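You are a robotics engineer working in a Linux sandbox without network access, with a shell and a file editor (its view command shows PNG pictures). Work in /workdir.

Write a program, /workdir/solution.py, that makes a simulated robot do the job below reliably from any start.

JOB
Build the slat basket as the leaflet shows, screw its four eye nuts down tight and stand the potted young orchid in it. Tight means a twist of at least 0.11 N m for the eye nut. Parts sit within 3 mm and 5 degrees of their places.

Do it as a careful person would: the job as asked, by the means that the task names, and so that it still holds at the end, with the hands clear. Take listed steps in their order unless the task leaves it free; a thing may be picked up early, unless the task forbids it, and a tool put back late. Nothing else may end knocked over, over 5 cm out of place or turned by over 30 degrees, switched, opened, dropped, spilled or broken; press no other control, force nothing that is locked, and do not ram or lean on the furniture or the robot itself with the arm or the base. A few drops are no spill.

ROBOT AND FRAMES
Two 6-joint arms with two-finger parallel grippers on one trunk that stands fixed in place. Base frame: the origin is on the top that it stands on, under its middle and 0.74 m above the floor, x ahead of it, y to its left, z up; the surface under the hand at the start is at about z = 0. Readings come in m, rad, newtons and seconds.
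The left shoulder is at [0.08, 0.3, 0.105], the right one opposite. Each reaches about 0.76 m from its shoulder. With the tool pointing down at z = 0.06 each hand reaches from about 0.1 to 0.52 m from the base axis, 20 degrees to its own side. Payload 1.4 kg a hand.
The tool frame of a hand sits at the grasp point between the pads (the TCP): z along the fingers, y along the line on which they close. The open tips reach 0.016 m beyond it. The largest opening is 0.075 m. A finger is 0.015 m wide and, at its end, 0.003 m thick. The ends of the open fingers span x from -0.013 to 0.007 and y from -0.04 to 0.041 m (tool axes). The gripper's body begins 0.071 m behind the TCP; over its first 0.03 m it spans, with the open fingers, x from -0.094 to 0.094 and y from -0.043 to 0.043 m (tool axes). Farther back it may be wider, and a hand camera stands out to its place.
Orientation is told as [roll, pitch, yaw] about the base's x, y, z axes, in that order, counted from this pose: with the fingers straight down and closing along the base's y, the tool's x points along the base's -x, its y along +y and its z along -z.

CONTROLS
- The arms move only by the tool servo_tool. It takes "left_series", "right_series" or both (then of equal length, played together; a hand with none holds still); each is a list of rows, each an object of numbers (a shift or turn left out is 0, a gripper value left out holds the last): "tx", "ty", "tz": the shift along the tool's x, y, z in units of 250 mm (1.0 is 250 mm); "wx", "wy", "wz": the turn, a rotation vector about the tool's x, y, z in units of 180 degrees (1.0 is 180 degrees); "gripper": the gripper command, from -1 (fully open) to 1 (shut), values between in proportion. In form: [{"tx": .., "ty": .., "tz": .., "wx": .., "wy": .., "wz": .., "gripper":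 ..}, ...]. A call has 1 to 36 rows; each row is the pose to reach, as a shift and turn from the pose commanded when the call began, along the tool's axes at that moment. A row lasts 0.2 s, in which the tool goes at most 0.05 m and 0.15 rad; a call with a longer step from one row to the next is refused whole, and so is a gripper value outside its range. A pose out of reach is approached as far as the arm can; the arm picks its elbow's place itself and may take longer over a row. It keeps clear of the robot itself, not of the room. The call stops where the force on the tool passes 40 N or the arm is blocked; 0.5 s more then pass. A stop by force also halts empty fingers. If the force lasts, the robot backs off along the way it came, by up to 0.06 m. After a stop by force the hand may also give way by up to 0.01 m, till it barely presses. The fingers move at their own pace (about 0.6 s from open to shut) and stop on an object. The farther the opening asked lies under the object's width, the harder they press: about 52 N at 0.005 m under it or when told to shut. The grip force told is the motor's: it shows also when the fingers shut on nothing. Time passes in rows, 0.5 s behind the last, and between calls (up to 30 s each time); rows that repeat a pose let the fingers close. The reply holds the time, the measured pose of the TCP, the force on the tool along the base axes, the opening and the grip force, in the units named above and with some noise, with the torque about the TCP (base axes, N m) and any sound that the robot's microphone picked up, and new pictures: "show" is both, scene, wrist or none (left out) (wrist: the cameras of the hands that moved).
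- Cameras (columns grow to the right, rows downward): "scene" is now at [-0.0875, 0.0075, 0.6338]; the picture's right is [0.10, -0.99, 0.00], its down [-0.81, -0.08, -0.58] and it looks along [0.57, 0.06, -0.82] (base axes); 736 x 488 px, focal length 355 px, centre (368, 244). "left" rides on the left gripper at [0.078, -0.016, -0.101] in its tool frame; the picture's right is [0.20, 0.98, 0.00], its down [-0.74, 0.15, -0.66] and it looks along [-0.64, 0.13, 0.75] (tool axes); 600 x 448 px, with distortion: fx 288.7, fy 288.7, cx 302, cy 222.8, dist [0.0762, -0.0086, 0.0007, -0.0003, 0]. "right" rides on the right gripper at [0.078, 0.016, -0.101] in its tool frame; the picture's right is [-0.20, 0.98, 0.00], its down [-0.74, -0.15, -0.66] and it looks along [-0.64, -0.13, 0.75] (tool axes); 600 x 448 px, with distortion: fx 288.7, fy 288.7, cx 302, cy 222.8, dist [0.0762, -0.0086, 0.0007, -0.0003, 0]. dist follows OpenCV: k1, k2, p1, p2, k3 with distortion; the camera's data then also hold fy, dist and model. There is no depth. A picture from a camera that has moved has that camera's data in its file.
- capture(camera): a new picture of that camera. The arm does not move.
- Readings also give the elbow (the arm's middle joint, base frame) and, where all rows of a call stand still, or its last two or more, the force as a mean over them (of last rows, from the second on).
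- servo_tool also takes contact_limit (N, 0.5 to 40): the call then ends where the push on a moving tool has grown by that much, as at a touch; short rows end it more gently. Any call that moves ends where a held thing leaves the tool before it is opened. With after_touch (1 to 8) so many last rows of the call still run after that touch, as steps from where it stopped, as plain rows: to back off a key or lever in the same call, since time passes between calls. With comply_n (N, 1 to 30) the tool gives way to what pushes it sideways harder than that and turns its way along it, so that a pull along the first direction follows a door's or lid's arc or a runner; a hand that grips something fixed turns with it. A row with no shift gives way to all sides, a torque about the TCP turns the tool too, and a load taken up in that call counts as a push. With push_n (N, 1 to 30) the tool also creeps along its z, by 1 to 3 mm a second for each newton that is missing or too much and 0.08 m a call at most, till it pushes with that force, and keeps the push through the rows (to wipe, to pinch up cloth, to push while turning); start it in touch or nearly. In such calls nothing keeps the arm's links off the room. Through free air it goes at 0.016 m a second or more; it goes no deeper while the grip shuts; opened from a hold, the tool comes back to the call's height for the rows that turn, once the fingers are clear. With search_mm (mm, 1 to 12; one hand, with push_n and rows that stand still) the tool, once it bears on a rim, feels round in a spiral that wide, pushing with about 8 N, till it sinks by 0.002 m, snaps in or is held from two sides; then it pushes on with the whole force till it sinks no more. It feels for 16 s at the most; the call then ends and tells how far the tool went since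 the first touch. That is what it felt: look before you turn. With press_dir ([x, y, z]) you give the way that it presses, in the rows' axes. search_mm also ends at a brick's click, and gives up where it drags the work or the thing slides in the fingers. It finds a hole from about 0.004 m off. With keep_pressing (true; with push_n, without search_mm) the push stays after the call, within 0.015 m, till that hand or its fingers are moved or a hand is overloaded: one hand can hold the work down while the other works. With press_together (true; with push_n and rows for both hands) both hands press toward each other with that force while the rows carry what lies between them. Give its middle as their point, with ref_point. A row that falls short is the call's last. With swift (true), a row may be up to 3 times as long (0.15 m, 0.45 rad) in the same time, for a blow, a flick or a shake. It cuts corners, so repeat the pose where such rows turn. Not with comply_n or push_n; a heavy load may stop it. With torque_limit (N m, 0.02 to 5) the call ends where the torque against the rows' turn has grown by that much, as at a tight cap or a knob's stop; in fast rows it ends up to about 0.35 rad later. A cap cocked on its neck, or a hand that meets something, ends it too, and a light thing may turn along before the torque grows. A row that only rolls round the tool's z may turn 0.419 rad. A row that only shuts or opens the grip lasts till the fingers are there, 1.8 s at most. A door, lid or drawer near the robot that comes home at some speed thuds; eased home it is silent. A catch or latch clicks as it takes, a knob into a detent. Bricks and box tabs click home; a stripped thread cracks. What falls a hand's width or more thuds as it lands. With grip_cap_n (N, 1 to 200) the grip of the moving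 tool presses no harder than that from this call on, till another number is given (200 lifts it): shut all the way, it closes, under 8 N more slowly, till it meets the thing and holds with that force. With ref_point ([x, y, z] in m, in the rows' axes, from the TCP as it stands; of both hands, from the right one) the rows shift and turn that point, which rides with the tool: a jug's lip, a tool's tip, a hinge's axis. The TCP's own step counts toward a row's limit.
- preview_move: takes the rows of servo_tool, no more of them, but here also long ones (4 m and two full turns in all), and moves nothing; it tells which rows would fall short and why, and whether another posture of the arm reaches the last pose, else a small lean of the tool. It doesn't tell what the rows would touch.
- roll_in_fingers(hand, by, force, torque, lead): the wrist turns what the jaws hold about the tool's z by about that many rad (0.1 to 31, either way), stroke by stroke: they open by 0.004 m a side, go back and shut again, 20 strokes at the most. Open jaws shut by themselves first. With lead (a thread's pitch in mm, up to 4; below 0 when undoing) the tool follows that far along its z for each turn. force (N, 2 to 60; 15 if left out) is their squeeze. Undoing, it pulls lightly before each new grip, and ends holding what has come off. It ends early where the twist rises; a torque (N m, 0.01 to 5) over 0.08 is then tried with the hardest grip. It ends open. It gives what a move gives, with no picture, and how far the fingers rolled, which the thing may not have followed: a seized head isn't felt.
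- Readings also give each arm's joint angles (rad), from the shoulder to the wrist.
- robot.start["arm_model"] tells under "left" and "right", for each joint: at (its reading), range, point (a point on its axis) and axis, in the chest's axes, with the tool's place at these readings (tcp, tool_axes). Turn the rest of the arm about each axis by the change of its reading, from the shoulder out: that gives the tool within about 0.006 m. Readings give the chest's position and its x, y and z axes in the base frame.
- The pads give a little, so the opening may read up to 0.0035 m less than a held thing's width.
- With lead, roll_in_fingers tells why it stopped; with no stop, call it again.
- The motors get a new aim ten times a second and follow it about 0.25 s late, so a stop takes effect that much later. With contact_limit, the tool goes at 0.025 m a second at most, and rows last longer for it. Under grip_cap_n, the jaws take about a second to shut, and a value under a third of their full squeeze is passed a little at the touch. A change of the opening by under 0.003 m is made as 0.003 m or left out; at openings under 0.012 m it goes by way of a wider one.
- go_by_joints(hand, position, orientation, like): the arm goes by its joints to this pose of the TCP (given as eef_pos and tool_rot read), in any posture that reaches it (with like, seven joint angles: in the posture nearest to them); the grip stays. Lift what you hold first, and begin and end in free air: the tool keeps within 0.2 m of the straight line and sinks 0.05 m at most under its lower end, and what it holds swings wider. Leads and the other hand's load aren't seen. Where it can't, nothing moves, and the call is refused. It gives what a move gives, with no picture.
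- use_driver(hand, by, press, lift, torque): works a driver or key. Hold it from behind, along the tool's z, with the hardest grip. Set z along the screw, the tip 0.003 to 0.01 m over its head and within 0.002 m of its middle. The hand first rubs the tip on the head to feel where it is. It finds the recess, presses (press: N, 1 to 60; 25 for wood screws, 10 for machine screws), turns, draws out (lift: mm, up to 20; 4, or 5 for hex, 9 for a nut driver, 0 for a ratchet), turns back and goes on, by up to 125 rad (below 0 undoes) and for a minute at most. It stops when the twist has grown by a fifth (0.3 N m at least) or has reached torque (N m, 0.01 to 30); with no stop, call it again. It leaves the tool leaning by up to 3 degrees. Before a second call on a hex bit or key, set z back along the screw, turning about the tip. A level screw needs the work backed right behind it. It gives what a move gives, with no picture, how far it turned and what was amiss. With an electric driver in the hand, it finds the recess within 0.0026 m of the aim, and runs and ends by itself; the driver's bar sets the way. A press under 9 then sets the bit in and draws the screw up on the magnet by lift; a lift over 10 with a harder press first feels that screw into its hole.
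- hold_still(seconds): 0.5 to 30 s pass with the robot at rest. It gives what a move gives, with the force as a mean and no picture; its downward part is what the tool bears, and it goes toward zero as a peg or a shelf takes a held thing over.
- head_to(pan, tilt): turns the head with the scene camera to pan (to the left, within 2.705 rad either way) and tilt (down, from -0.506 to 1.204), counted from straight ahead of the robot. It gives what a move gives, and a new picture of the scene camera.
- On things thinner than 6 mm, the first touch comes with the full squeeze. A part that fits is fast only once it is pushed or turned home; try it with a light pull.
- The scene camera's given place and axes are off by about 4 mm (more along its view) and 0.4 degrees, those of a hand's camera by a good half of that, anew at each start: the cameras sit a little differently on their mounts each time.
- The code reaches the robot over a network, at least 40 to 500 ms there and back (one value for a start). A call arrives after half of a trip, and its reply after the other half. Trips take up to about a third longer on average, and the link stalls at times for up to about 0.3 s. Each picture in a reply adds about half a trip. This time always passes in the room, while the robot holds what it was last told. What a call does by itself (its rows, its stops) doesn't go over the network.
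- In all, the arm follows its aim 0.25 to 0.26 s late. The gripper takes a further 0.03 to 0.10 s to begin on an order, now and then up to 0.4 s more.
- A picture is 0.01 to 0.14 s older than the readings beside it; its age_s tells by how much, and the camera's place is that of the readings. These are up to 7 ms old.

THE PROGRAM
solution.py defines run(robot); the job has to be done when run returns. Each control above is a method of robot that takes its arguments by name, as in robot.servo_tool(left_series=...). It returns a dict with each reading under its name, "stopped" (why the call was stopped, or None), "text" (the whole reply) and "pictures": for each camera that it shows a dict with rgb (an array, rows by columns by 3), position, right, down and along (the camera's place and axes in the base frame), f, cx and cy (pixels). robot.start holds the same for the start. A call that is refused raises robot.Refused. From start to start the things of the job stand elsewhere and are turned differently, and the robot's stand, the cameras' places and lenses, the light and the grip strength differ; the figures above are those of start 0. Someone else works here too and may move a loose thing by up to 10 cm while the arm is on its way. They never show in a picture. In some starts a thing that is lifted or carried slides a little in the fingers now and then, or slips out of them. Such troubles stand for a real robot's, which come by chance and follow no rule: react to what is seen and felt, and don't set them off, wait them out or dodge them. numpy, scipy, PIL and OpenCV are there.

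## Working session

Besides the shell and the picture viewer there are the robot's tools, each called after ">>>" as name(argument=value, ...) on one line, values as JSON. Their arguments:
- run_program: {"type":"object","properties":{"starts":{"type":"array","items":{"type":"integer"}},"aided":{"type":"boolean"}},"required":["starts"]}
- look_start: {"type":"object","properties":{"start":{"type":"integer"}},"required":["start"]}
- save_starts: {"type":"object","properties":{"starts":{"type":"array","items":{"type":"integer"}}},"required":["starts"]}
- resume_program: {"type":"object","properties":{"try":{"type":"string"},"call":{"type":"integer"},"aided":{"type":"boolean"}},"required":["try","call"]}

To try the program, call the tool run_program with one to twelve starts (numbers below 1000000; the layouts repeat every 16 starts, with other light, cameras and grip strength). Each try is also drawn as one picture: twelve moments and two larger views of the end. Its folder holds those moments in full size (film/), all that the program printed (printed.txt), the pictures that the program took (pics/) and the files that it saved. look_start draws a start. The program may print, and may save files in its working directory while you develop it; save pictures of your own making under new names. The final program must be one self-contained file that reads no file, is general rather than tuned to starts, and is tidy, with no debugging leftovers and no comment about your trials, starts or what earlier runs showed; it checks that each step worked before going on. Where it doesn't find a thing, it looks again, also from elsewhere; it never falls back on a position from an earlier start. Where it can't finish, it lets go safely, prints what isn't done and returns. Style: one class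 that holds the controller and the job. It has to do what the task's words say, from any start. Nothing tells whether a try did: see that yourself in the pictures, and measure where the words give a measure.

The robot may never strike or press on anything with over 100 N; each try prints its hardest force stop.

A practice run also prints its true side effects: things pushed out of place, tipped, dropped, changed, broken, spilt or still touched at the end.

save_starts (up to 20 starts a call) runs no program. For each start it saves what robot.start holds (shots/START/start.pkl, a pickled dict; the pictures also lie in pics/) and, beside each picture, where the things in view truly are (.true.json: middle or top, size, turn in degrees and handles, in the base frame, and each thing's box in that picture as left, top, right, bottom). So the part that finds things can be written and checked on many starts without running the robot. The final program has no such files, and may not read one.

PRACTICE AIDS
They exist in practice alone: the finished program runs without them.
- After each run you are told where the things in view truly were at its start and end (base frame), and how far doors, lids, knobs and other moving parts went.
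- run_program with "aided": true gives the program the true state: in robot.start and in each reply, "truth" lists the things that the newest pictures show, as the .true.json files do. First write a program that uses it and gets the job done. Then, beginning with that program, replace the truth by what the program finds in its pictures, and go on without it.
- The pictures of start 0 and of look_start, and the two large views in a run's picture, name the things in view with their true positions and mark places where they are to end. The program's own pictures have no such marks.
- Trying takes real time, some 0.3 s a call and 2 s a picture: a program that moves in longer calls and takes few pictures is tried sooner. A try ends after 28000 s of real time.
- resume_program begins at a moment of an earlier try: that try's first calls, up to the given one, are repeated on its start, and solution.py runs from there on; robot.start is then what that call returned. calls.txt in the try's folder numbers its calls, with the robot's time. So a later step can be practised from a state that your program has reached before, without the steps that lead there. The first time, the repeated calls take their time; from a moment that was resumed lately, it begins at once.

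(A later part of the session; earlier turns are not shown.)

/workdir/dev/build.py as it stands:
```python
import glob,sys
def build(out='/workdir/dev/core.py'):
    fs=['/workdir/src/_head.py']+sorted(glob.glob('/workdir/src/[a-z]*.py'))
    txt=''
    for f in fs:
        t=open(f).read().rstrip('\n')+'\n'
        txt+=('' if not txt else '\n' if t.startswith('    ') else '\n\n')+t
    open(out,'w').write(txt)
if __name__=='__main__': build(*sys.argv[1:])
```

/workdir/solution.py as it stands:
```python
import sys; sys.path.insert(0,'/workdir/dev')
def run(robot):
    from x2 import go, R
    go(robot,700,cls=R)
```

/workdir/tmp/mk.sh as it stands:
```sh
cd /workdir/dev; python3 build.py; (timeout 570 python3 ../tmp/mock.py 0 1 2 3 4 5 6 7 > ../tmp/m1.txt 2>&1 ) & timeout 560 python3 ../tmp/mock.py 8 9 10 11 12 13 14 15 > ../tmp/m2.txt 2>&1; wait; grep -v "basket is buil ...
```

```bash
cd /workdir; cp tmp/stub.py solution.py; cat solution.py; python3 dev/build.py; wc -l dev/core.py src/*.py; bash tmp/mk.sh 2>&1 | tail -20
```

```text
import sys; sys.path.insert(0,'/workdir/dev')
def run(robot):
    from tr import go
    go(robot,2600)
  1848 dev/core.py
    62 src/_head.py
   237 src/a_geometry.py
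   181 src/a_kit.py
   332 src/b_vision.py
   198 src/m_arm.py
   219 src/n_world.py
   199 src/o_plan.py
   409 src/p_job.py
  3685 total
0 cpu 25 sim 555 calls 257 pics 104 site(0.23,0.12,0;5.7s) R:p8.0*v L:n~14.0*v L:n~14.9*v
1 cpu 14 sim 508 calls 241 pics 98 site(0.20,0.09,105;4.8s) L:n~11.5v L:n~16.3*v
2 cpu 20 sim 577 calls 265 pics 107 site(0.22,-0.09,75;4.5s)
3 cpu 21 sim 546 calls 250 pics 101 site(0.25,0.00,90;6.1s) L:n~8.1v
4 cpu 23 sim 568 calls 260 pics 104 site(0.23,0.00,90;6.4s) R:n~14.8*v
5 cpu 23 sim 552 calls 258 pics 104 site(0.20,-0.09,60;6.1s) R:p9.0*v
6 cpu 20 sim 612 calls 272 pics 107 site(0.25,0.12,0;4.1s) R:p6.3v R:p7.4*v R:n~9.1v R:n~15.1*v
7 cpu 21 sim 619 calls 286 pics 113 site(0.28,0.12,135;4.8s) R:p6.2v R:p6.3*v
8 cpu 27 sim 560 calls 254 pics 104 site(0.22,-0.06,60;7.8s) L:n~9.4v
9 cpu 22 sim 641 calls 293 pics 116 site(0.23,-0.12,75;3.0s) L:d6.9v L:d7.0v
10 cpu 16 sim 528 calls 247 pics 101 site(0.22,-0.09,60;4.5s) R:n~16.2*v
11 cpu 22 sim 550 calls 259 pics 104 site(0.25,-0.03,105;4.4s) L:d9.2*v
12 cpu 21 sim 599 calls 267 pics 107 site(0.22,0.06,120;5.2s)
13 cpu 18 sim 577 calls 268 pics 107 site(0.22,-0.03,90;3.6s) L:d6.5*v L:n~10.5v
14 cpu 18 sim 613 calls 273 pics 110 site(0.22,0.06,120;3.8s) R:n~14.6*v
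15 cpu 17 sim 544 calls 251 pics 101 site(0.23,0.03,75;3.8s) R:n~8.1v R:n~14.8*v L:n~17.5*v
```

```bash
cd /workdir; cat src/_head.py src/a_geometry.py src/a_kit.py
```

```text
"""Build the slat basket, screw its eye nuts down and stand the orchid in it."""
import itertools
from types import SimpleNamespace

import cv2
import numpy as np
from numpy.linalg import inv, norm
from scipy.optimize import least_squares
from scipy.spatial.transform import Rotation

# The kit, in metres.
LENGTH, WIDTH, LAYER = 0.134, 0.016, 0.015
SPAN, ROD_TOP, FLOOR_TOP, STACK_TOP = 0.104, 0.097, 0.03, 0.09
RODS = np.array([(-1, -1), (-1, 1), (1, 1), (1, -1)]) * SPAN / 2
COLLAR, COLLAR_HEIGHT = 0.0173, 0.0083
EYE_HEIGHT, EYE_RADIUS, EYE_WIRE = 0.0226, 0.01055, 0.00245
POT_FOOT, POT_MOUTH, POT_RIM = 0.022, 0.025, 0.027
POT_WALL, POT_HEIGHT, ORCHID_HEIGHT = 0.062, 0.074, 0.12
NOTHING, PALE, DARK, BRASS, GREEN, ANY = range(6)

EYE = np.eye(3)
UP = EYE[2]
DOWN = np.diag([-1.0, 1.0, -1.0])  # the tool pointing down and closing along y
BALL = np.array(list(itertools.product((-0.7, 0.7), repeat=3)) + [*EYE, *-EYE])
SKIN = 0.0002  # shapes hide what lies this far inside their surface
EDGE_NOISE = 0.6  # pixels
SURE, LIKELY = 1.6, 1.3  # the least merit, out of 2, of a part that is found anew, and of what is expected

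# Maps of the table top, seen from above.
CELL = 0.004
GRID = np.stack(np.meshgrid(np.arange(-0.3, 0.9, CELL), np.arange(-0.9, 0.9, CELL), [0.0], indexing='ij'), -1)[:, :, 0]
MARGINS = {0.003: 60, 0.01: 7, 0.024: 1}  # the cost of coming this close to something

# The hands, in the tool's frame: what they hide from their camera, and what they may bump with.
HANDS = ('left', 'right')
WIDEST, TIP = 0.075, 0.0165
FINGER = np.array([(0.006, 0, TIP), (0.006, 0.003, TIP), (-0.003, 0, TIP), (-0.003, 0.003, TIP),
                   (0.007, 0.006, -0.012), (-0.03, 0, -0.014), (0.007, 0.025, -0.05), (0.007, 0.025, -0.075),
                   (0.007, 0, -0.075), (-0.07, 0, -0.055), (-0.07, 0.025, -0.06), (-0.07, 0, -0.075)])
RAIL = np.array(list(itertools.product((-0.08, 0.007), (-0.05, 0.05), (-0.062, -0.1))))
FINGER_EDGES = np.vstack([np.linspace((-0.008, 0.002, TIP), (-0.096, 0.012, -0.0527), 7),
                          np.linspace((0.008, 0.002, TIP), (0.008, 0.02, -0.0527), 4)])
PALM = np.array([*itertools.product((-0.096, -0.045, 0.01), (-0.05, 0, 0.05), (-0.066,)),
                 *itertools.product((0.07, 0.1015), (-0.03, 0, 0.03), (-0.1085,)),
                 (0.04, 0, -0.1), (0.115, 0, -0.135), (-0.096, 0, -0.11), (-0.096, 0, -0.18), (0.01, 0, -0.18)])
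PARKED = np.array([0, -0.5, 1.25, 0.9, 0, 0])

# How far an arm may be from its readings: joint zeros, sag, camera mount (standard deviations),
# and the play of its joints from one pose to the next.
ERROR_SIZES = np.r_[[0.02] * 3, [0.04] * 3, [0.03] * 4, [0.004] * 3, [0.0016] * 3]
PLAY = np.array([0.0025, 0.001, 0.001, 0.002, 0.002, 0.002])

BLOCKED = 45  # a cost from which on something is hit
DETOUR = 6  # the cost of setting a part down on the way to grip it anew
PATIENCE = 14  # so many steps in a row may bring the job no further
STIFFNESS = 4000  # N for each m that the aim lies beyond what the tool touches, at most
PUSH = 26  # N with which a hand bears on a nut
SEATED, TIGHT = 0.13, 0.2  # twists in N m as read: from which a nut is down, and up to which it is turned on


class Setback(Exception):
    """A step went wrong; the program looks round anew and tries again."""
# ---------------------------------------------------------------- poses

def turn(vector):
    """Rotation matrix (or a stack of them) of a rotation vector."""
    return Rotation.from_rotvec(vector).as_matrix()


def rotvec(matrix):
    return Rotation.from_matrix(matrix).as_rotvec()


def about(axis, angle):
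    """Rotation about the x, y or z axis (0, 1, 2); the angle may be an array."""
    angle = np.asarray(angle, float)
    i, j = (axis + 1) % 3, (axis + 2) % 3
    matrix = np.zeros(angle.shape + (3, 3))
    matrix[..., axis, axis] = 1
    matrix[..., i, i] = matrix[..., j, j] = np.cos(angle)
    matrix[..., j, i] = np.sin(angle)
    matrix[..., i, j] = -np.sin(angle)
    return matrix


def frame(rotation=EYE, origin=(0, 0, 0)):
    """4 x 4 pose (or a stack of them)."""
    rotation, origin = np.asarray(rotation, float), np.asarray(origin, float)
    pose = np.zeros(np.broadcast_shapes(rotation.shape[:-2], origin.shape[:-1]) + (4, 4))
    pose[..., :3, :3], pose[..., :3, 3], pose[..., 3, 3] = rotation, origin, 1
    return pose


def flat(x, y, yaw=0.0, z=0.0):
    """Level pose; the arguments may be arrays."""
    return frame(about(2, yaw), np.stack(np.broadcast_arrays(x, y, z), axis=-1))


def grounded(pose):
    """The level pose on the table under this one."""
    return flat(*pose[:2, 3], yaw_of(pose))


def yaw_of(pose):
    return np.arctan2(pose[1, 0], pose[0, 0])


def wrap(angle, period=2 * np.pi):
    return (angle + period / 2) % period - period / 2


def unit(vectors):
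    return vectors / np.maximum(norm(vectors, axis=-1, keepdims=True), 1e-12)


def place(pose, points):
    """Points given in a frame, in the frame's parent."""
    return np.asarray(points) @ np.swapaxes(pose[..., :3, :3], -1, -2) + (
        pose[..., None, :3, 3] if pose.ndim > 2 else pose[:3, 3])


def nudge(pose, step):
    """The pose turned about its own origin by step[:3] and shifted by step[3:] (base axes)."""
    step = np.asarray(step, float)
    return frame(turn(step[..., :3]) @ pose[:3, :3], pose[:3, 3] + step[..., 3:])


def offset(pose, target):
    """The step that nudges the pose onto the target."""
    return np.r_[rotvec(target[:3, :3] @ pose[:3, :3].T), target[:3, 3] - pose[:3, 3]]


def raised(pose, height):
    return flat(0, 0, 0, height) @ pose


def apart(first, second):
    """Distance along the table between two poses."""
    return norm(first[..., :2, 3] - second[..., :2, 3], axis=-1)


def spread(tilt, yaw, side, height):
    """Covariance of a step, from its standard deviations."""
    return np.diag(np.square([tilt, tilt, yaw, side, side, height]))


# ---------------------------------------------------------------- arms

def arm_geometry(start, hand):
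    """Link vectors and joint ranges of an arm, with the same signs for both arms."""
    model = start['arm_model'][hand]
    used = [0, 1, 3, 4, 5, 6]
    axes = np.array(model['axis'])[used]
    sign = np.sign([axes[0, 2], 1, 1, 1, axes[4, 0], axes[5, 2]])
    zero = np.array([0, 0, 0, 0, np.pi / 2, 0])
    at = (np.array(model['at'])[used] - zero) * sign
    limits = np.sort((np.array(model['range'])[used] - zero[:, None]) * sign[:, None], axis=1)
    chest = np.array(start['chest position'])
    points = np.array(model['point'])[used] + chest
    wrist = points[5] + axes[5] * np.dot(points[4] - points[5], axes[5])
    base = points[0] * [1, 1, 0]
    chain = (np.array([points[1], points[2], points[3], wrist]) - base) @ about(2, at[0])
    pitch = np.cumsum(at[1:4])
    links = [chain[0]] + [(chain[i + 1] - chain[i]) @ about(1, pitch[i]) for i in range(3)]
    tool = np.array(model['tool_axes']) @ (np.array(model['tcp']) + chest - wrist)
    return SimpleNamespace(foot=base, base=base, links=np.array(links) * [1, 0, 1], tool=tool, ranges=limits, limits=limits)


def forward(arm, angles):
    """Tool pose and the places of shoulder, elbow, forearm's end and wrist."""
    angles = np.asarray(angles, float)
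    swing = about(2, angles[..., 0])
    pitch = np.cumsum(angles[..., 1:4], axis=-1)
    points = [arm.base + swing @ arm.links[0]]
    for i in range(3):
        points.append(points[-1] + swing @ about(1, pitch[..., i]) @ arm.links[i + 1])
    rotation = (swing @ about(1, pitch[..., 2] - np.pi) @ about(0, angles[..., 4])
                @ about(2, angles[..., 5]) @ DOWN)
    return frame(rotation, points[-1] + rotation @ arm.tool), np.stack(points, axis=-2)


def inverse(arm, pose):
    """Joint angles (elbow up) and their least distance from a limit; below 0 out of reach."""
    rotation = pose[..., :3, :3]
    wrist = pose[..., :3, 3] - rotation @ arm.tool - arm.base
    swing = np.arctan2(wrist[..., 1], wrist[..., 0])
    rest = about(2, -swing) @ rotation @ DOWN
    lean = -np.arcsin(np.clip(rest[..., 1, 2], -1, 1))
    roll = np.arctan2(rest[..., 1, 0], rest[..., 1, 1])
    pitch = np.arctan2(rest[..., 0, 2], rest[..., 2, 2]) + np.pi
    shoulder, upper, fore, last = arm.links[:, 0] + 1j * arm.links[:, 2]
    span = np.hypot(wrist[..., 0], wrist[..., 1]) + 1j * wrist[..., 2] - shoulder - last * np.exp(-1j * pitch)
    cosine = (abs(span) ** 2 - abs(upper) ** 2 - abs(fore) ** 2) / (2 * abs(upper) * abs(fore))
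    bend = np.arccos(np.clip(cosine, -1, 1))
    elbow = wrap(bend + np.angle(fore / upper) - np.pi / 2) + np.pi / 2
    lift = -np.angle(span / (upper + fore * np.exp(-1j * elbow)))
    angles = np.stack([swing, lift, elbow, wrap(pitch - lift - elbow), lean, roll], axis=-1)
    margin = np.minimum(angles - arm.limits[:, 0], arm.limits[:, 1] - angles).min(axis=-1)
    return angles, np.where(abs(cosine) < 0.95, margin, -1.0)


def true_angles(arm, angles, errors):
    """Where the joints are when the motors read these angles: zero errors and sag under weight."""
    tool, points = forward(arm, angles)
    hand = tool[..., :3, 3] - tool[..., :3, :3] @ arm.tool * 0.7
    outward = about(2, angles[..., 0])[..., :, 0]
    levers = np.einsum('...ij,...j->...i', hand[..., None, :] - points[..., :3, :], outward)
    true = angles + errors[:6]
    true[..., 1:4] += errors[6:9] * (levers - [0.3, 0.25, 0.0])
    true[..., 4] -= errors[9] * np.sin(angles[..., 4])
    return true


def camera_pose(arm, angles, errors):
    mount = nudge(arm.mount, errors[10:16])
    return forward(arm, true_angles(arm, angles, errors))[0] @ mount


# ---------------------------------------------------------------- shapes

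def solid(boxes=(), drums=(), hoops=(), circles=()):
    """A shape of boxes (middle, half size, colour), upright drums (x, y, bottom, top, radius, colour)
    and hoops in the x-z plane (height, radius, wire radius, colour). Level circles (x, y, z, radius,
    facing up or down, with a wall or painted) mark its round edges."""
    shape = SimpleNamespace(boxes=[(np.array(c, float), np.array(h, float), k) for c, h, k in boxes],
                            drums=list(drums), beads=[], pieces=[])
    edges, wires = [np.zeros((0, 12))], [np.zeros((0, 7))]
    for middle, half, _ in shape.boxes:
        steps = [np.linspace(-size, size, 2 + int(size / 0.015)) for size in half]
        shape.pieces.append(middle + list(itertools.product(*steps)))
        for a in range(3):
            b, c = (a + 1) % 3, (a + 2) % 3
            along = np.linspace(-1, 1, max(3, round(half[a] / 0.003))) * (half[a] - 0.003)
            for first, second in itertools.product((EYE[b], -EYE[b]), (EYE[c], -EYE[c])):
                points = middle + (first + second) * half + along[:, None] * EYE[a]
                edges.append(np.c_[points, np.tile(np.r_[EYE[a], first, second], (len(along), 1))])
    for x, y, z, radius, face, wall in circles:
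        ring = about(2, np.linspace(0, 2 * np.pi, 12 + int(radius / 0.0006), endpoint=False))
        edges.append(np.c_[[x, y, z] + radius * ring[:, :, 0], ring[:, :, 1],
                           np.tile(face * UP, (len(ring), 1)), ring[:, :, 0] * wall])
    octagon = about(2, np.arange(8) * np.pi / 4)[:, :, 0]
    for x, y, low, high, radius, colour in drums:
        shape.pieces.append(np.vstack([[x, y, z] + radius * octagon for z in (low, high)]))
        if colour != ANY:
            heights = np.linspace(low + 0.001, high - 0.001, max(4, round((high - low) / 0.003)))
            wires.append([[x, y, z, 0, 0, 1, radius] for z in heights])
    for height, radius, wire, colour in hoops:
        ring = about(1, np.linspace(0, 2 * np.pi, 40, endpoint=False))
        centres = height * UP + radius * ring[:, :, 0]
        wires.append(np.c_[centres, ring[:, :, 2], np.full(len(ring), wire)])
        shape.beads.append((centres, wire, colour))
        shape.pieces.append(np.vstack([(centres + wire * (ring[:, :, 0] + side * EYE[1]))[::5] for side in (-1, 1)]))
    shape.edges, shape.wires = np.vstack(edges), np.vstack(wires)
    return shape


def cast(shape, eye, points):
    """For the rays from the eye through the points: how far each gets (1 at its point), and the
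    colour that it meets."""
    rays = points - eye
    rays = np.where(abs(rays) < 1e-9, 1e-9, rays)
    reach, colours = np.full(len(rays), np.inf), np.full(len(rays), NOTHING)

    def meet(enter, leave, colour):
        nearer = (enter < leave) & (enter > 0) & (enter < reach)
        reach[nearer], colours[nearer] = enter[nearer], colour

    for middle, half, colour in shape.boxes:
        ends = np.array([middle - half + SKIN - eye, middle + half - SKIN - eye])[:, None] / rays
        meet(ends.min(0).max(1), ends.max(0).min(1), colour)
    for x, y, low, high, radius, colour in shape.drums:
        to_axis, square = np.array([x, y]) - eye[:2], (rays[:, :2] ** 2).sum(1)
        nearest = rays[:, :2] @ to_axis / square
        half = np.sqrt(np.maximum(nearest ** 2 - (to_axis @ to_axis - (radius - SKIN) ** 2) / square, 0))
        ends = np.array([[low + SKIN - eye[2]], [high - SKIN - eye[2]]]) / rays[:, 2]
        meet(np.maximum(nearest - half, ends.min(0)), np.minimum(nearest + half, ends.max(0)), colour)
    for centres, radius, colour in shape.beads:
        square = (rays ** 2).sum(1)[:, None]
        nearest = rays @ (centres - eye).T / square
        half = nearest ** 2 - (((centres - eye) ** 2).sum(1) - (radius - SKIN) ** 2) / square
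        meet(np.where(half > 0, nearest - np.sqrt(abs(half)), np.inf).min(1), np.inf, colour)
    return reach, colours


def outline(shape, eye):
    """Points and tangents of the edges and contours that can be seen from the eye."""
    points, tangents, first, second = np.split(shape.edges, 4, axis=1)
    sight = unit(eye - points)
    facing = np.array([(sight * first).sum(1), (sight * second).sum(1)])
    least = np.where(second.any(1), facing.min(0), facing[0] - 0.15)
    keep = (facing.max(0) > 0) & ((least > 0.15) | (least < 0) & second.any(1))
    centres, along, radius = shape.wires[:, :3], shape.wires[:, 3:6], shape.wires[:, 6:]
    across = np.cross(along, eye - centres)
    aside = radius / np.maximum(norm(across, axis=1, keepdims=True), radius)
    side, toward = unit(across) * np.sqrt(1 - aside ** 2), np.cross(unit(across), along) * aside
    points = np.vstack([points[keep], centres + radius * (toward + side), centres + radius * (toward - side)])
    tangents = np.vstack([tangents[keep], along, along])
    seen = cast(shape, eye, points)[0] > 0.998
    return points[seen], tangents[seen]
# ---------------------------------------------------------------- the kit

def slat_shape(colour):
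    holes = [(side * SPAN / 2, 0, face * LAYER / 2, 0.003, face, 0) for side in (-1, 1) for face in (-1, 1)]
    return solid([((0, 0, 0), (LENGTH / 2, WIDTH / 2, LAYER / 2), colour)], circles=holes)


def layer_colour(layer):
    return PALE if layer % 2 else DARK


def layer_kind(layer):
    return 'pale slat' if layer % 2 else 'dark slat'


def seat_pose(layer, side):
    """Where a slat belongs, in the floor's frame; layer 0 lies on the floor's boards."""
    z = FLOOR_TOP + (layer + 0.5) * LAYER
    return flat(0, side * SPAN / 2, 0, z) if layer % 2 else flat(side * SPAN / 2, 0, np.pi / 2, z)


def basket_shape(seats=(), nuts=()):
    """The floor with its rods, with slats in the given seats and nuts on the given rods."""
    half = np.array([LENGTH, WIDTH, LAYER]) / 2
    boxes = [((0, i * SPAN / 4, FLOOR_TOP - LAYER / 2), half, PALE) for i in range(-2, 3)]
    for layer, side in [(-2, -1), (-2, 1), *seats]:
        boxes.append((seat_pose(layer, side)[:3, 3], half if layer % 2 else half[[1, 0, 2]], layer_colour(layer)))
    drums = [(x, y, FLOOR_TOP, ROD_TOP - 0.002, 0.0024, BRASS) for x, y in RODS]
    eye, top = EYE_RADIUS + EYE_WIRE, STACK_TOP + COLLAR_HEIGHT
    for x, y in RODS[list(nuts)]:
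        drums += [(x, y, STACK_TOP, top, COLLAR / 2, BRASS), (x, y, top, STACK_TOP + EYE_HEIGHT + eye, eye, ANY)]
    return solid(boxes, drums)


def ways_in(kind, seats, nuts):
    """The ways in which the next part of a kind can go into a basket that has these seats and rods
    filled: for each the place it fills, and poses (in the floor's frame) that it has to pass."""
    if kind == 'orchid':
        return [(None, flat(0, 0, yaw, [FLOOR_TOP, 0.135])) for yaw in np.arange(0, 2 * np.pi, np.pi / 12)]
    if kind == 'nut':
        return [(rod, flat(*RODS[rod], yaw - np.linspace(0, np.pi + 0.4, 5), [ROD_TOP + 0.008] + 4 * [ROD_TOP]))
                for rod in range(4) if rod not in nuts for yaw in np.arange(0, 2 * np.pi, np.pi / 12)]
    empty = [seat for seat in itertools.product(range(4), (-1, 1)) if seat not in seats and layer_kind(seat[0]) == kind]
    return [(seat, flat(0, 0, 0, [0, ROD_TOP + 0.017 - seat_pose(*seat)[2, 3]]) @ seat_pose(*seat) @ flat(0, 0, flip))
            for seat in empty if seat[0] == empty[0][0] for flip in (0, np.pi)]


def nut_shape():
    return solid(drums=[(0, 0, 0, COLLAR_HEIGHT, COLLAR / 2, BRASS)], hoops=[(EYE_HEIGHT, EYE_RADIUS, EYE_WIRE, BRASS)],
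                 circles=[(0, 0, 0, COLLAR / 2, -1, 1), (0, 0, COLLAR_HEIGHT, COLLAR / 2, 1, 1), (0, 0, 0, 0.0037, -1, 0)])


def pot_shape():
    """A tapered pot, in slices, with a plant of no particular look on top."""
    cuts = np.linspace(0, POT_WALL, 11)
    wall = [(0, 0, low, high, POT_FOOT + 0.053 * (low + high) / 2, DARK) for low, high in zip(cuts, cuts[1:])]
    top = [(0, 0, POT_WALL, POT_HEIGHT, POT_RIM, DARK), (0, 0, POT_WALL, POT_HEIGHT + 0.0001, POT_MOUTH, ANY),
           (0, 0, POT_HEIGHT, ORCHID_HEIGHT, 0.018, ANY)]
    pot = solid(drums=wall + top, circles=[(0, 0, 0, POT_FOOT + 0.0002, -1, 1), (0, 0, POT_HEIGHT, POT_MOUTH, 1, 0)])
    pot.pieces = [*pot.pieces[:-1:5], pot.pieces[-1] * [1.8, 1.8, 1.04]]  # with room for its leaves and flowers
    return pot


def grips(at, yaws, tilts, leans=(0,), pad=lambda tilt: (0, 0, TIP), corner=0.0):
    """Tool poses that put a point of the pads at a point of a thing, each with how awkward it is.
    A tilt (degrees) is about the closing line and lowers the camera; a lean is about the tool's x.
    With a corner, they keep the fingers' lowest corner at that point's height."""
    poses, costs = [], []
    for yaw, tilt, lean in itertools.product(np.radians(yaws), np.radians(tilts), np.radians(leans)):
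        rotation = about(2, yaw) @ about(1, -tilt) @ about(0, lean) @ DOWN
        lift = corner * (abs(np.sin(tilt)) + 2.5 * abs(np.sin(lean)))
        poses.append(frame(rotation, at + lift * UP - rotation @ pad(tilt)))
        costs.append(0.3 * abs(tilt) + 3 * abs(lean))
    return np.array(poses), np.array(costs)


def joined(*grip_sets, extra=0):
    """Sets of grips as one, at an extra cost."""
    poses, costs = map(np.concatenate, zip(*grip_sets))
    return poses, costs + extra


def gripped(form, held):
    """How a thing sits in the tool's frame once the fingers have shut on it: midway between them,
    and square to them if it has flat faces."""
    rotation = held[:3, :3]
    if form.square:
        face = rotation[:, abs(rotation[1]).argmax()]
        rotation = turn(np.cross(face * np.sign(face[1]), EYE[1])) @ rotation
    return frame(rotation, place(held, form.middle) * [1, 0, 1] - rotation @ form.middle)


def make_form(kind, shape, rest, grip_sets, **traits):
    """A way in which a part rests on the table. Its foot is the level frame under it; rest and
    grips are given in that frame. Only the first set of grips is fit for the part's next step."""
    poses, costs = joined(*grip_sets)
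    traits = {'becomes': None, 'square': True, 'touch': False, 'middle': (0, 0, 0), 'squeeze': 200, 'berth': 0,
              'yaws': (0,), 'favour': 0, **traits}
    form = SimpleNamespace(kind=kind, shape=shape, rest=rest, grips=inv(rest) @ poses, costs=costs,
                           fit=np.arange(len(poses)) < len(grip_sets[0][0]), **traits)
    form.holds = np.array([gripped(form, inv(grip)) for grip in form.grips])
    return form


def slat_forms(kind, colour):
    """A slat with its holes upright, and one on its side, which is let go tipped past its corner."""
    def across(tilts, leans, along=0.0):
        return grips((along, 0, 0.0025), (0, 180), tilts, leans, corner=0.008)

    traits = dict(colour=colour, opening=0.036, width=WIDTH, hovers=(0.035,),
                  play=(0.002, 0.03, 0.01, 0.003, 0.001, 0.002), patch=(LENGTH / 2, WIDTH / 2), level=0.01)
    by_an_end = joined(*(across((-25, 0, 20, 42), (0, -15, 15), along) for along in (-0.042, 0.042)), extra=2)
    awkward = joined(across((-25, 30, 42), (0, -8, 8, -15, 15)), by_an_end)
    level = make_form(kind, slat_shape(colour), flat(0, 0, 0, LAYER / 2),
                      [across((0, 10, 20), (0, -8, 8, -15, 15)), awkward], favour=0.3, **traits)
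    tipped = frame(about(0, np.radians([35, 145])), (0, 0, 0.0115))
    on_side = make_form(kind, level.shape, frame(about(0, np.pi / 2), (0, 0, WIDTH / 2)),
                        [across((0, 10, 20), (0, -8, 8)), awkward], release=tipped, becomes=level, **traits)
    return [level, on_side]


def nut_forms():
    """A standing nut is gripped by the faces of its eye. One that lies, with its eye flat or on edge, is
    gripped with the hand tilted, so that it can be set down upright, or nearly so and left to settle."""
    def by_edges(yaws, tilts):
        return grips((0, -0.0042, 0.005), yaws, tilts, pad=lambda tilt: (0.005 * np.clip(tilt / 0.6, -1, 1), 0, 0.0135))

    def by_faces(rest, depth, yaws, tilts, leans=(0,)):
        return grips(place(rest, EYE_HEIGHT * UP), yaws, tilts, leans, lambda tilt: (0, 0, depth))

    traits = dict(colour=BRASS, middle=EYE_HEIGHT * UP, patch=(0.009, 0.009))
    faces = dict(opening=0.03, width=2 * EYE_WIRE, hovers=(0.035,), level=0.015, **traits)
    rest = np.eye(4)
    standing = make_form('nut', nut_shape(), rest,
                         [by_faces(rest, 0.007, (0, 180), (0,)), by_faces(rest, 0.007, (0, 180), (-20, 20, 35)),
                          joined(by_faces(rest, 0.009, (0, 180), (-20, 0, 20, 35), (-15, 15)), extra=3)],
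                         yaws=range(0, 180, 10), play=(0.003, 0.005, 0.006, 0.0015, 0.0012, 0.0015), **faces)
    rest, nearly = frame(about(0, np.radians(103)), (0, 0, 0.006)) @ flat(0, 0, 0, -0.0183), np.radians(17)
    lying = make_form('nut', standing.shape, rest,
                      [joined(by_edges((90,), (47,)), by_edges((-90,), (-33,))), by_edges((90, -90), (-30, -15, 0, 15, 30)),
                       joined(by_edges((60, 120, -60, -120), (-30, -15, 0, 15, 30, 45)), extra=1.5)],
                      opening=0.045, width=2 * (EYE_RADIUS + EYE_WIRE), hovers=(0.03,), yaws=range(0, 360, 10), level=0.007,
                      play=(0.02, 0.02, 0.02, 0.0015, 0.001, 0.0015), square=False, touch=True, favour=0.06,
                      becomes=standing, release=frame(about(0, [nearly]), (0, 0, COLLAR / 2 * np.sin(nearly))), **traits)
    rest = frame(about(1, np.radians(77)), (0, 0, 0.0124)) @ flat(0, 0, 0, -0.0183)
    on_edge = make_form('nut', standing.shape, rest,
                        [joined(by_faces(rest, 0.01, (180,), (42,)), by_faces(rest, 0.01, (0,), (-27,))),
                         by_faces(rest, 0.01, (0, 180), (-15, 0, 15, 30)),
                         joined(by_faces(rest, 0.01, (0, 180), (-15, 0, 15, 30), (-15, 15)), extra=3)],
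                        yaws=range(0, 360, 10), play=(0.003, 0.02, 0.006, 0.0015, 0.0012, 0.0015), becomes=standing,
                        release=np.eye(4)[None], **faces)
    return [standing, lying, on_edge]


def pot_forms():
    """A standing pot, and one that has fallen over, which is gripped aslant so that it can be stood up."""
    def by_rim(rest, yaws, tilts):
        return grips(place(rest, rim), yaws, tilts, pad=lambda tilt: (-0.003, 0, 0.003))

    rim = (POT_WALL + POT_HEIGHT) / 2 * UP
    traits = dict(colour=DARK, opening=WIDEST, width=2 * POT_RIM, square=False, level=0.03, middle=rim,
                  patch=(0.016, 0.016), squeeze=30, berth=0.17)
    rest, yaws = np.eye(4), range(0, 360, 15)
    standing = make_form('orchid', pot_shape(), rest, [by_rim(rest, yaws, (18, 28)), by_rim(rest, yaws, (-15, 0, 40))],
                         hovers=(0.08, 0.03), play=(0.015, 0.03, 0.001, 0.003, 0.001, 0.002), favour=0.1, **traits)
    rest = frame(about(1, np.radians(85.4)), (0, 0, 0.025)) @ flat(0, 0, np.pi / 8, -0.038)
    lying = make_form('orchid', standing.shape, rest,
                      [joined(by_rim(rest, (180,), (30, 42)), by_rim(rest, (0,), (-30,))), by_rim(rest, (0, 180), (-15, 0, 15, 30)),
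                       joined(by_rim(rest, (-20, 20, 160, 200), (-15, 0, 15, 30)), extra=2)],
                      hovers=(0.06,), play=(0.02, 0.08, 0.02, 0.003, 0.001, 0.003), yaws=range(0, 360, 20),
                      becomes=standing, release=np.eye(4)[None], **traits)
    return [standing, lying]


FORMS = {'orchid': pot_forms(), 'dark slat': slat_forms('dark slat', DARK),
         'pale slat': slat_forms('pale slat', PALE), 'nut': nut_forms()}
COUNTS = {'orchid': 1, 'dark slat': 4, 'pale slat': 4, 'nut': 4}
BUILT = basket_shape(list(itertools.product(range(4), (-1, 1))), range(4))
FLOOR = make_form('floor', basket_shape(), np.eye(4), [grips((0, 0, 0.019), (0, 180), (0, 10, 20, 30), (0, -6, 6), corner=0.008)],
                  colour=PALE, opening=0.022, width=WIDTH, hovers=(0.09, 0.022), level=FLOOR_TOP,
                  middle=(0, 0, 0.0225), play=(0.01, 0.03, 0.005, 0.003, 0.001, 0.002), patch=(LENGTH / 2, LENGTH / 2))
```

```bash
cd /workdir; cat src/b_vision.py
```

```text
# ---------------------------------------------------------------- pictures

def picture_pose(picture):
    axes = np.array([picture['right'], picture['down'], picture['along']]).T
    return frame(Rotation.from_matrix(axes).as_matrix(), picture['position'])


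def make_view(picture, pose):
    """A picture prepared for matching, with the camera's pose and lens."""
    rgb = np.asarray(picture['rgb'], np.float32)
    return SimpleNamespace(
        pose=pose, focal=np.array([picture['f'], picture.get('fy', picture['f'])]),
        centre=np.array([picture['cx'], picture['cy']]), lens=np.array(picture.get('dist', np.zeros(5)), float),
        rgb=rgb, tones=cv2.GaussianBlur(16 * np.sqrt(rgb), (0, 0), 0.7), colours=colour_maps(rgb),
        open=np.ones(rgb.shape[:2], np.uint8), hand=None)


def colour_maps(rgb):
    """For each part colour, how well each pixel matches it (0 to 1), judged against the green top."""
    logs = np.log(cv2.GaussianBlur(rgb, (0, 0), 0.8) + 6)
    red, yellow = logs[..., 0] - logs[..., 1], logs[..., 1] - logs[..., 2]
    top = (red < np.percentile(red, 25)) & (logs[..., 1] > 3.3)
    if top.any():
        red, yellow = red - np.median(red[top]), yellow - np.median(yellow[top])

    def above(values, limit, softness):
        return np.clip((values - limit) / softness + 0.5, 0, 1)

    warm = above(red + 0.6 * yellow, 0.27, 0.1)
    brass = above(yellow - 0.5 * red, 0.25, 0.12) * above(red, 0.1, 0.1)
    ruddy = above(red - yellow, 0.21, 0.1)
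    maps = {NOTHING: 1 - warm, PALE: warm * (1 - ruddy) * (1 - brass), DARK: warm * ruddy, BRASS: brass,
            GREEN: above(-abs(red + 0.02), -0.1, 0.04) * above(-abs(yellow), -0.2, 0.08),
            ANY: above(red + 0.6 * yellow, 0.3, 0.55)}
    return np.stack([maps[k] for k in range(len(maps))]).astype(np.float32)


def project(view, points):
    """Pixels of points given in the base frame; far outside the picture where they are out of view."""
    local = (points - view.pose[:3, 3]) @ view.pose[:3, :3]
    depth = np.maximum(local[..., 2], 1e-3)
    x, y = np.clip(local[..., 0] / depth, -2, 2), np.clip(local[..., 1] / depth, -2, 2)
    k1, k2, p1, p2, k3 = view.lens
    r2 = np.minimum(x * x + y * y, 3)
    gain = 1 + r2 * (k1 + r2 * (k2 + r2 * k3))
    bent = np.stack([x * gain + 2 * p1 * x * y + p2 * (r2 + 2 * x * x),
                     y * gain + p1 * (r2 + 2 * y * y) + 2 * p2 * x * y], axis=-1)
    return bent * view.focal + view.centre


def sample(image, pixels):
    if not pixels.size:
        return np.zeros(pixels.shape[:-1] + image.shape[2:], image.dtype)
    pixels = pixels.astype(np.float32)
    grid = pixels if pixels.ndim == 3 else pixels[:, None]
    values = cv2.remap(image, grid, None, cv2.INTER_LINEAR, borderMode=cv2.BORDER_CONSTANT)
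    return values if pixels.ndim == 3 else values[:, 0]


def cover(view, points, margin):
    """Mark the picture as hidden behind the convex body with these corners."""
    points = points[(points - view.pose[:3, 3]) @ view.pose[:3, 2] > 0.005]
    if len(points):
        hull = cv2.convexHull(np.round(project(view, points)).astype(np.int32))
        cv2.fillConvexPoly(view.open, hull, 0)
        cv2.polylines(view.open, [hull], True, 0, 2 * margin + 1)


def hide(view, things):
    """Mark the picture as hidden behind these things."""
    for thing in things:
        for piece in thing.shape.pieces:
            cover(view, place(thing.pose, piece), 1)


def in_sight(view, points, others=()):
    """Which points lie in the picture and are hidden neither by the robot nor by the other things."""
    pixels = project(view, points)
    height, width = view.open.shape
    seen = (pixels > 4).all(1) & (pixels < [width - 5, height - 5]).all(1) & (points[:, 2] > -0.02)
    seen &= sample(view.open, pixels) > 0
    for shape, pose in others:
        back = inv(pose)
        eye, local = place(back, view.pose[:3, 3]), place(back, points)
        for shift in 0.0015 * np.vstack([view.pose[:3, :2].T, -view.pose[:3, :2].T]) @ pose[:3, :3]:
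            seen &= cast(shape, eye, local + shift)[0] > 1
    return seen


def probes(view, shape, pose, others=()):
    """Points (in the shape's frame) just either side of its edges, with the colour due there."""
    eye = place(inv(pose), view.pose[:3, 3])
    points, tangents = outline(shape, eye)
    reach = np.maximum(0.0018, 1.6 * norm(points - eye, axis=1, keepdims=True) / view.focal[0])
    side = unit(np.cross(tangents, points - eye)) * reach
    points = np.vstack([points + side, points - side])
    points = points[in_sight(view, place(pose, points), others)]
    colours = cast(shape, eye, points)[1]
    for other, where in others:
        behind = cast(other, place(inv(where), view.pose[:3, 3]), place(inv(where) @ pose, points))[1]
        colours = np.where(colours == NOTHING, behind, colours)
    return points[colours != ANY], colours[colours != ANY]


def colour_match(view, points, colours, poses):
    """For each pose, the mean over the due colours of how well the picture shows them."""
    pixels = project(view, place(poses, points))
    seen = sample(view.open, pixels)
    kinds = [k for k in np.unique(colours) if (colours == k).sum() > 3]
    weights = np.sqrt([(colours == k).sum() for k in kinds])
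    scores = [np.where(seen[:, colours == k], sample(view.colours[k], pixels[:, colours == k]), 0.4).mean(1)
              for k in kinds]
    return weights @ np.array(scores) / weights.sum() if kinds else np.zeros(len(poses))


def rough_poses(view, shape, guess, covariance, others, rng):
    """A few poses near the guess at which the shape's colours match the picture best."""
    points, colours = probes(view, shape, guess, others)
    if len(points) < 20:
        return []
    few = rng.permutation(len(points))[:300]
    points, colours = points[few], colours[few]
    root = np.linalg.cholesky(covariance)

    def merit(draws):
        return colour_match(view, points, colours, nudge(guess, draws @ root.T)) - 0.002 * (draws ** 2).sum(1)

    draws = 1.3 * rng.normal(size=(1200, 6))
    draws = draws[np.argsort(-merit(draws))[:60]]
    spots = project(view, place(nudge(guess, draws @ root.T), points[:20]))
    found, left = [], np.ones(len(draws), bool)
    while left.any() and len(found) < 3:
        best = np.argmax(left)
        left &= norm(spots - spots[best], axis=2).mean(1) > 6
        draw = draws[best]
        for size in (0.5, 0.3, 0.2, 0.1):
            near = draw + size * rng.normal(size=(120, 6)) * (np.arange(120) > 0)[:, None]
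            draw = near[np.argmax(merit(near))]
        found.append(nudge(guess, root @ draw))
    return found


def find_edges(view, pixels, normals, radius):
    """Along each normal, the distance to the clearest colour step nearby and its strength."""
    steps = np.arange(-radius - 1, radius + 1.01, 0.5)
    line = pixels[:, None] + steps[None, :, None] * normals[:, None]
    along = (normals[:, ::-1] * [-1, 1])[:, None]
    profile = sum(sample(view.tones, line + k * along) for k in (-1, 0, 1)) / 3
    slope, steps = norm(profile[:, 2:] - profile[:, :-2], axis=2), steps[1:-1]
    peaks = (slope[:, 1:-1] >= slope[:, :-2]) & (slope[:, 1:-1] >= slope[:, 2:])
    merit = peaks * np.sqrt(slope[:, 1:-1]) * np.exp(-0.5 * (steps[1:-1] / radius) ** 2)
    rows, best = np.arange(len(pixels)), merit.argmax(1) + 1
    before, at, after = slope[rows, best - 1], slope[rows, best], slope[rows, best + 1]
    fine = 0.25 * (before - after) / np.minimum(before - 2 * at + after, -1e-6)
    return steps[best] + np.clip(fine, -0.5, 0.5), at * peaks.any(1)


def refine(view, shape, pose, guess, covariance, others=(), radii=(5, 4, 3, 2, 2, 1.5, 1.5)):
    """Pull the shape's edges onto those of the picture, starting from the pose."""
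    prior = inv(covariance)
    for radius in radii:
        points, tangents = outline(shape, place(inv(pose), view.pose[:3, 3]))
        points, tangents = place(pose, points), tangents @ pose[:3, :3].T
        seen = in_sight(view, points, others) & ((points[:, 2] > 0.004) | (not shape.boxes))
        if seen.sum() < 15:
            return None
        points, tangents = points[seen], tangents[seen]
        pixels = project(view, points)
        slopes = np.stack([project(view, points + 1e-5 * axis) - pixels for axis in EYE], axis=2) / 1e-5
        normals = unit(np.einsum('nij,nj->ni', slopes, tangents)[:, ::-1] * [1, -1])
        gaps, strength = find_edges(view, pixels, normals, radius)
        push = np.einsum('ni,nij->nj', normals, slopes)
        rows = np.c_[np.cross(points - pose[:3, 3], push), push]
        trust = np.clip((strength - 1.5) / 6, 0, 1) / EDGE_NOISE ** 2
        step = np.zeros(6)
        for scale in (radius / 2, radius / 3, radius / 4):
            weights = trust / (1 + ((gaps - rows @ step) / scale) ** 2)
            information = rows.T @ (rows * weights[:, None])
            step = np.linalg.solve(information + prior, rows.T @ (weights * gaps) - prior @ offset(guess, pose))
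        pose = nudge(pose, step)
    shift = offset(guess, pose)
    on_edge = (abs(gaps - rows @ step) < 0.7) & (strength > 2.5)
    colour = colour_match(view, *probes(view, shape, pose, others), pose[None])[0]
    return SimpleNamespace(pose=pose, information=information, count=len(points), edges=on_edge.mean(),
                           colour=colour, surprise=shift @ prior @ shift)


def locate(view, shape, guess, covariance, others=()):
    """The best fit of the shape near the guess, or None if the picture doesn't show it there."""
    def worth(fit):
        return merit(fit) - 0.002 * fit.surprise

    def fits_from(starts):
        return list(filter(None, (refine(each, shape, start, guess, covariance, others) for start in starts for each in views)))

    views = [view]
    if shape.beads:  # the glint on a brass ring hardly shows in blue
        views.append(SimpleNamespace(**{**vars(view), 'tones': view.tones * np.float32([0.35, 0.35, 1.7])}))
    fits = fits_from([guess, *rough_poses(view, shape, guess, covariance, others, np.random.default_rng(0))])
    best = max(fits, key=worth, default=None)
    if best and best.edges < 0.9 and len(shape.boxes) == 1:  # little but its holes holds a slat lengthwise
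        fits += fits_from(best.pose @ flat(np.array([-9, -6, -3, 3, 6, 9]) / 1000, 0))
    return max((fit for fit in fits if fit.edges > 0.5 and fit.colour > 0.5 and fit.surprise < 60), key=worth, default=None)


# ---------------------------------------------------------------- the table from above

def from_above(view, images, level, hidden):
    """Pictures laid out over the grid at a height, with a stand-in value where the view is blocked."""
    pixels = project(view, GRID + level * UP)
    seen = sample(view.open, pixels) > 0
    return [np.where(seen, sample(image, pixels), np.float32(hidden)) for image in images]


def cells(points):
    """Rows and columns of the grid under these points."""
    index = np.rint((points[..., :2] - GRID[0, 0, :2]) / CELL).astype(int)
    return np.clip(index[..., 0], 0, GRID.shape[0] - 1), np.clip(index[..., 1], 0, GRID.shape[1] - 1)


def disc(radius):
    return cv2.getStructuringElement(cv2.MORPH_ELLIPSE, (2 * round(radius / CELL) + 1,) * 2)


def distances(free):
    """How far each cell is from the nearest one that isn't free."""
    return CELL * cv2.distanceTransform(free.astype(np.uint8), cv2.DIST_L2, 5)


def stamp(heights, points):
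    """Raise a height map to the top of a convex body."""
    mask = np.zeros(heights.shape, np.uint8)
    cv2.fillConvexPoly(mask, cv2.convexHull(np.stack(cells(points)[::-1], axis=1).astype(np.int32)), 1)
    np.maximum(heights, mask * np.float32(points[:, 2].max()), out=heights)


def closeness(points, field):
    """For each set of points, the cost of how far it reaches into the field's margins."""
    under = cells(points)
    return sum(cost * np.clip((heights[under] - points[..., 2] - 0.003).max(-1) / 0.004, 0, 1)
               for cost, heights in zip(MARGINS.values(), field))


def screened(points, eyes, heights):
    """Whether the lines of sight between points and eyes pass under a height map."""
    along = (points + share * (eyes - points) for share in np.linspace(0.25, 1, 14) ** 2)
    return np.any([heights[cells(spots)] > spots[..., 2] for spots in along], axis=0)


def sightings(view, half, colour, level, within, count):
    """Feet, the likeliest first, at which a patch of this half size shows in the colour with the
    green top round it."""
    inner, outer = from_above(view, view.colours[[colour, GREEN]], level, 0)
    spots = GRID[within & (cv2.blur(inner, (3, 3)) > 0.2)]
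    spots = spots[np.random.default_rng(0).permutation(len(spots))[:2500]]
    inner = np.maximum(inner, from_above(view, [0 * view.colours[colour]], level, 0.4)[0])
    lattice = np.array(list(itertools.product(*(np.linspace(-1, 1, 3 + int(size / 0.012)) for size in half), [0])))
    core = lattice * [*half, 0] * 0.8
    rim = lattice[abs(lattice).max(1) == 1] * np.add([*half, 0], 0.016)
    yaws = np.arange(0, np.pi, np.pi / 36) if max(half) > 0.03 else np.zeros(1)
    scores = np.array([sum(weight * image[cells(spots[:, None] + points @ about(2, yaw).T)].mean(1)
                           for weight, image, points in ((1, inner, core), (0.5, outer, rim))) for yaw in yaws])
    best, feet = scores.max(0), []
    while len(feet) < count and best.max(initial=0) > 0.6:
        foot = flat(*spots[best.argmax(), :2], yaws[scores[:, best.argmax()].argmax()])
        best[(abs(place(inv(foot), spots)[:, :2]) < np.add(half, 0.016)).all(1)] = 0
        feet.append(foot)
    return feet


def silhouette_match(view, shape, pose):
    """The merit with which a small shape's silhouette matches the picture nearby, and its pose where it does so best."""
    eye, step, back = view.pose[:3, 3], 0.0015, inv(pose)
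    middle = place(pose, np.vstack(shape.pieces).mean(0))
    across = unit(np.cross(middle - eye, view.pose[:3, 1]))
    axes = np.array([across, unit(np.cross(middle - eye, across))]) * step
    screen = middle + np.stack(np.mgrid[-26:27, -26:27], axis=-1) @ axes
    pixels = project(view, screen)
    image = sample(view.colours[ANY], pixels) * sample(view.open, pixels)
    window = screen[8:-8, 8:-8]
    filled = np.isfinite(cast(shape, place(back, eye), place(back, window.reshape(-1, 3)))[0])
    blur = 1.1 * norm(middle - eye) / view.focal[0] / step
    template = cv2.GaussianBlur(filled.reshape(window.shape[:2]).astype(np.float32), (0, 0), blur)
    scores = cv2.matchTemplate(image, template, cv2.TM_CCOEFF_NORMED)
    ray = middle + np.subtract(np.unravel_index(scores.argmax(), scores.shape), 8) @ axes - eye
    return 2 * scores.max(), frame(EYE, eye + ray * (middle - eye)[2] / ray[2] - middle) @ pose


def holes_show(view, pose):
    """How much darker than the wood the darkest spot near the ends of a slat's upper face is; None if hidden."""
    ends = [place(pose, np.outer(side * np.linspace(0.036, 0.062, 27), EYE[0])) + LAYER / 2 * UP for side in (-1, 1)]
    light = [sample(view.rgb.sum(2), project(view, end)) + 10 for end in ends if in_sight(view, end).mean() > 0.8]
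    return max((1 - np.percentile(line[line > 10], 5) / np.median(line) for line in light), default=None)


def merit(fit):
    return fit.edges + fit.colour


def identify(view, forms, foot, others=()):
    """The part that the picture most likely shows near this foot: in which of its forms, just where, and with what merit."""
    def matched(form, yaw):
        pose = foot @ flat(0, 0, np.radians(yaw)) @ form.rest
        if form.kind == 'nut':
            score, pose = silhouette_match(view, form.shape, pose)
        else:
            fit = locate(view, form.shape, pose, spread(0.01, 0.07, 0.006, 0.001), others)
            score, pose = (merit(fit), fit.pose) if fit and fit.colour > 0.75 else (0, pose)
        pose = raised(grounded(pose @ inv(form.rest)), foot[2, 3]) @ form.rest
        return SimpleNamespace(form=form, shape=form.shape, pose=pose, merit=score)

    return max((matched(form, yaw) for form in forms for yaw in form.yaws), key=lambda part: part.merit + part.form.favour)


def fixtures(view):
    """Heights of what else stands on the table, and of the walls: whatever isn't seen to be green
    top, as high as it could be for all that the view shows."""
    green = from_above(view, [view.colours[GREEN]], 0, 0)[0] > 0.5
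    _, labels, stats, _ = cv2.connectedComponentsWithStats(cv2.erode(green.astype(np.uint8), disc(0.008)))
    large = (labels > 0) & (stats[labels, cv2.CC_STAT_AREA] > 0.01 / CELL ** 2)
    if not large.any():
        raise Setback('the table top is not in view')
    room = np.zeros(green.shape, np.float32)
    stamp(room, np.vstack([GRID[large], GRID[large] - EYE[0]]) + UP)
    room = cv2.dilate(room, disc(0.008)) > 0
    taken = (from_above(view, [view.colours[GREEN]], 0, 1)[0] < 0.5) & room & (GRID[..., 0] > 0.1)
    taken = cv2.morphologyEx(taken.astype(np.uint8), cv2.MORPH_OPEN, disc(0.008)) > 0
    heights, standing = np.zeros(green.shape, np.float32), taken
    for level in np.arange(0.01, 0.3, 0.01):
        heights[standing] = level
        standing = standing & (from_above(view, [view.colours[GREEN]], level, 0)[0] < 0.5)
    return np.where(room, np.minimum(heights, 0.03 + 2.5 * distances(taken)), np.float32(1))
```

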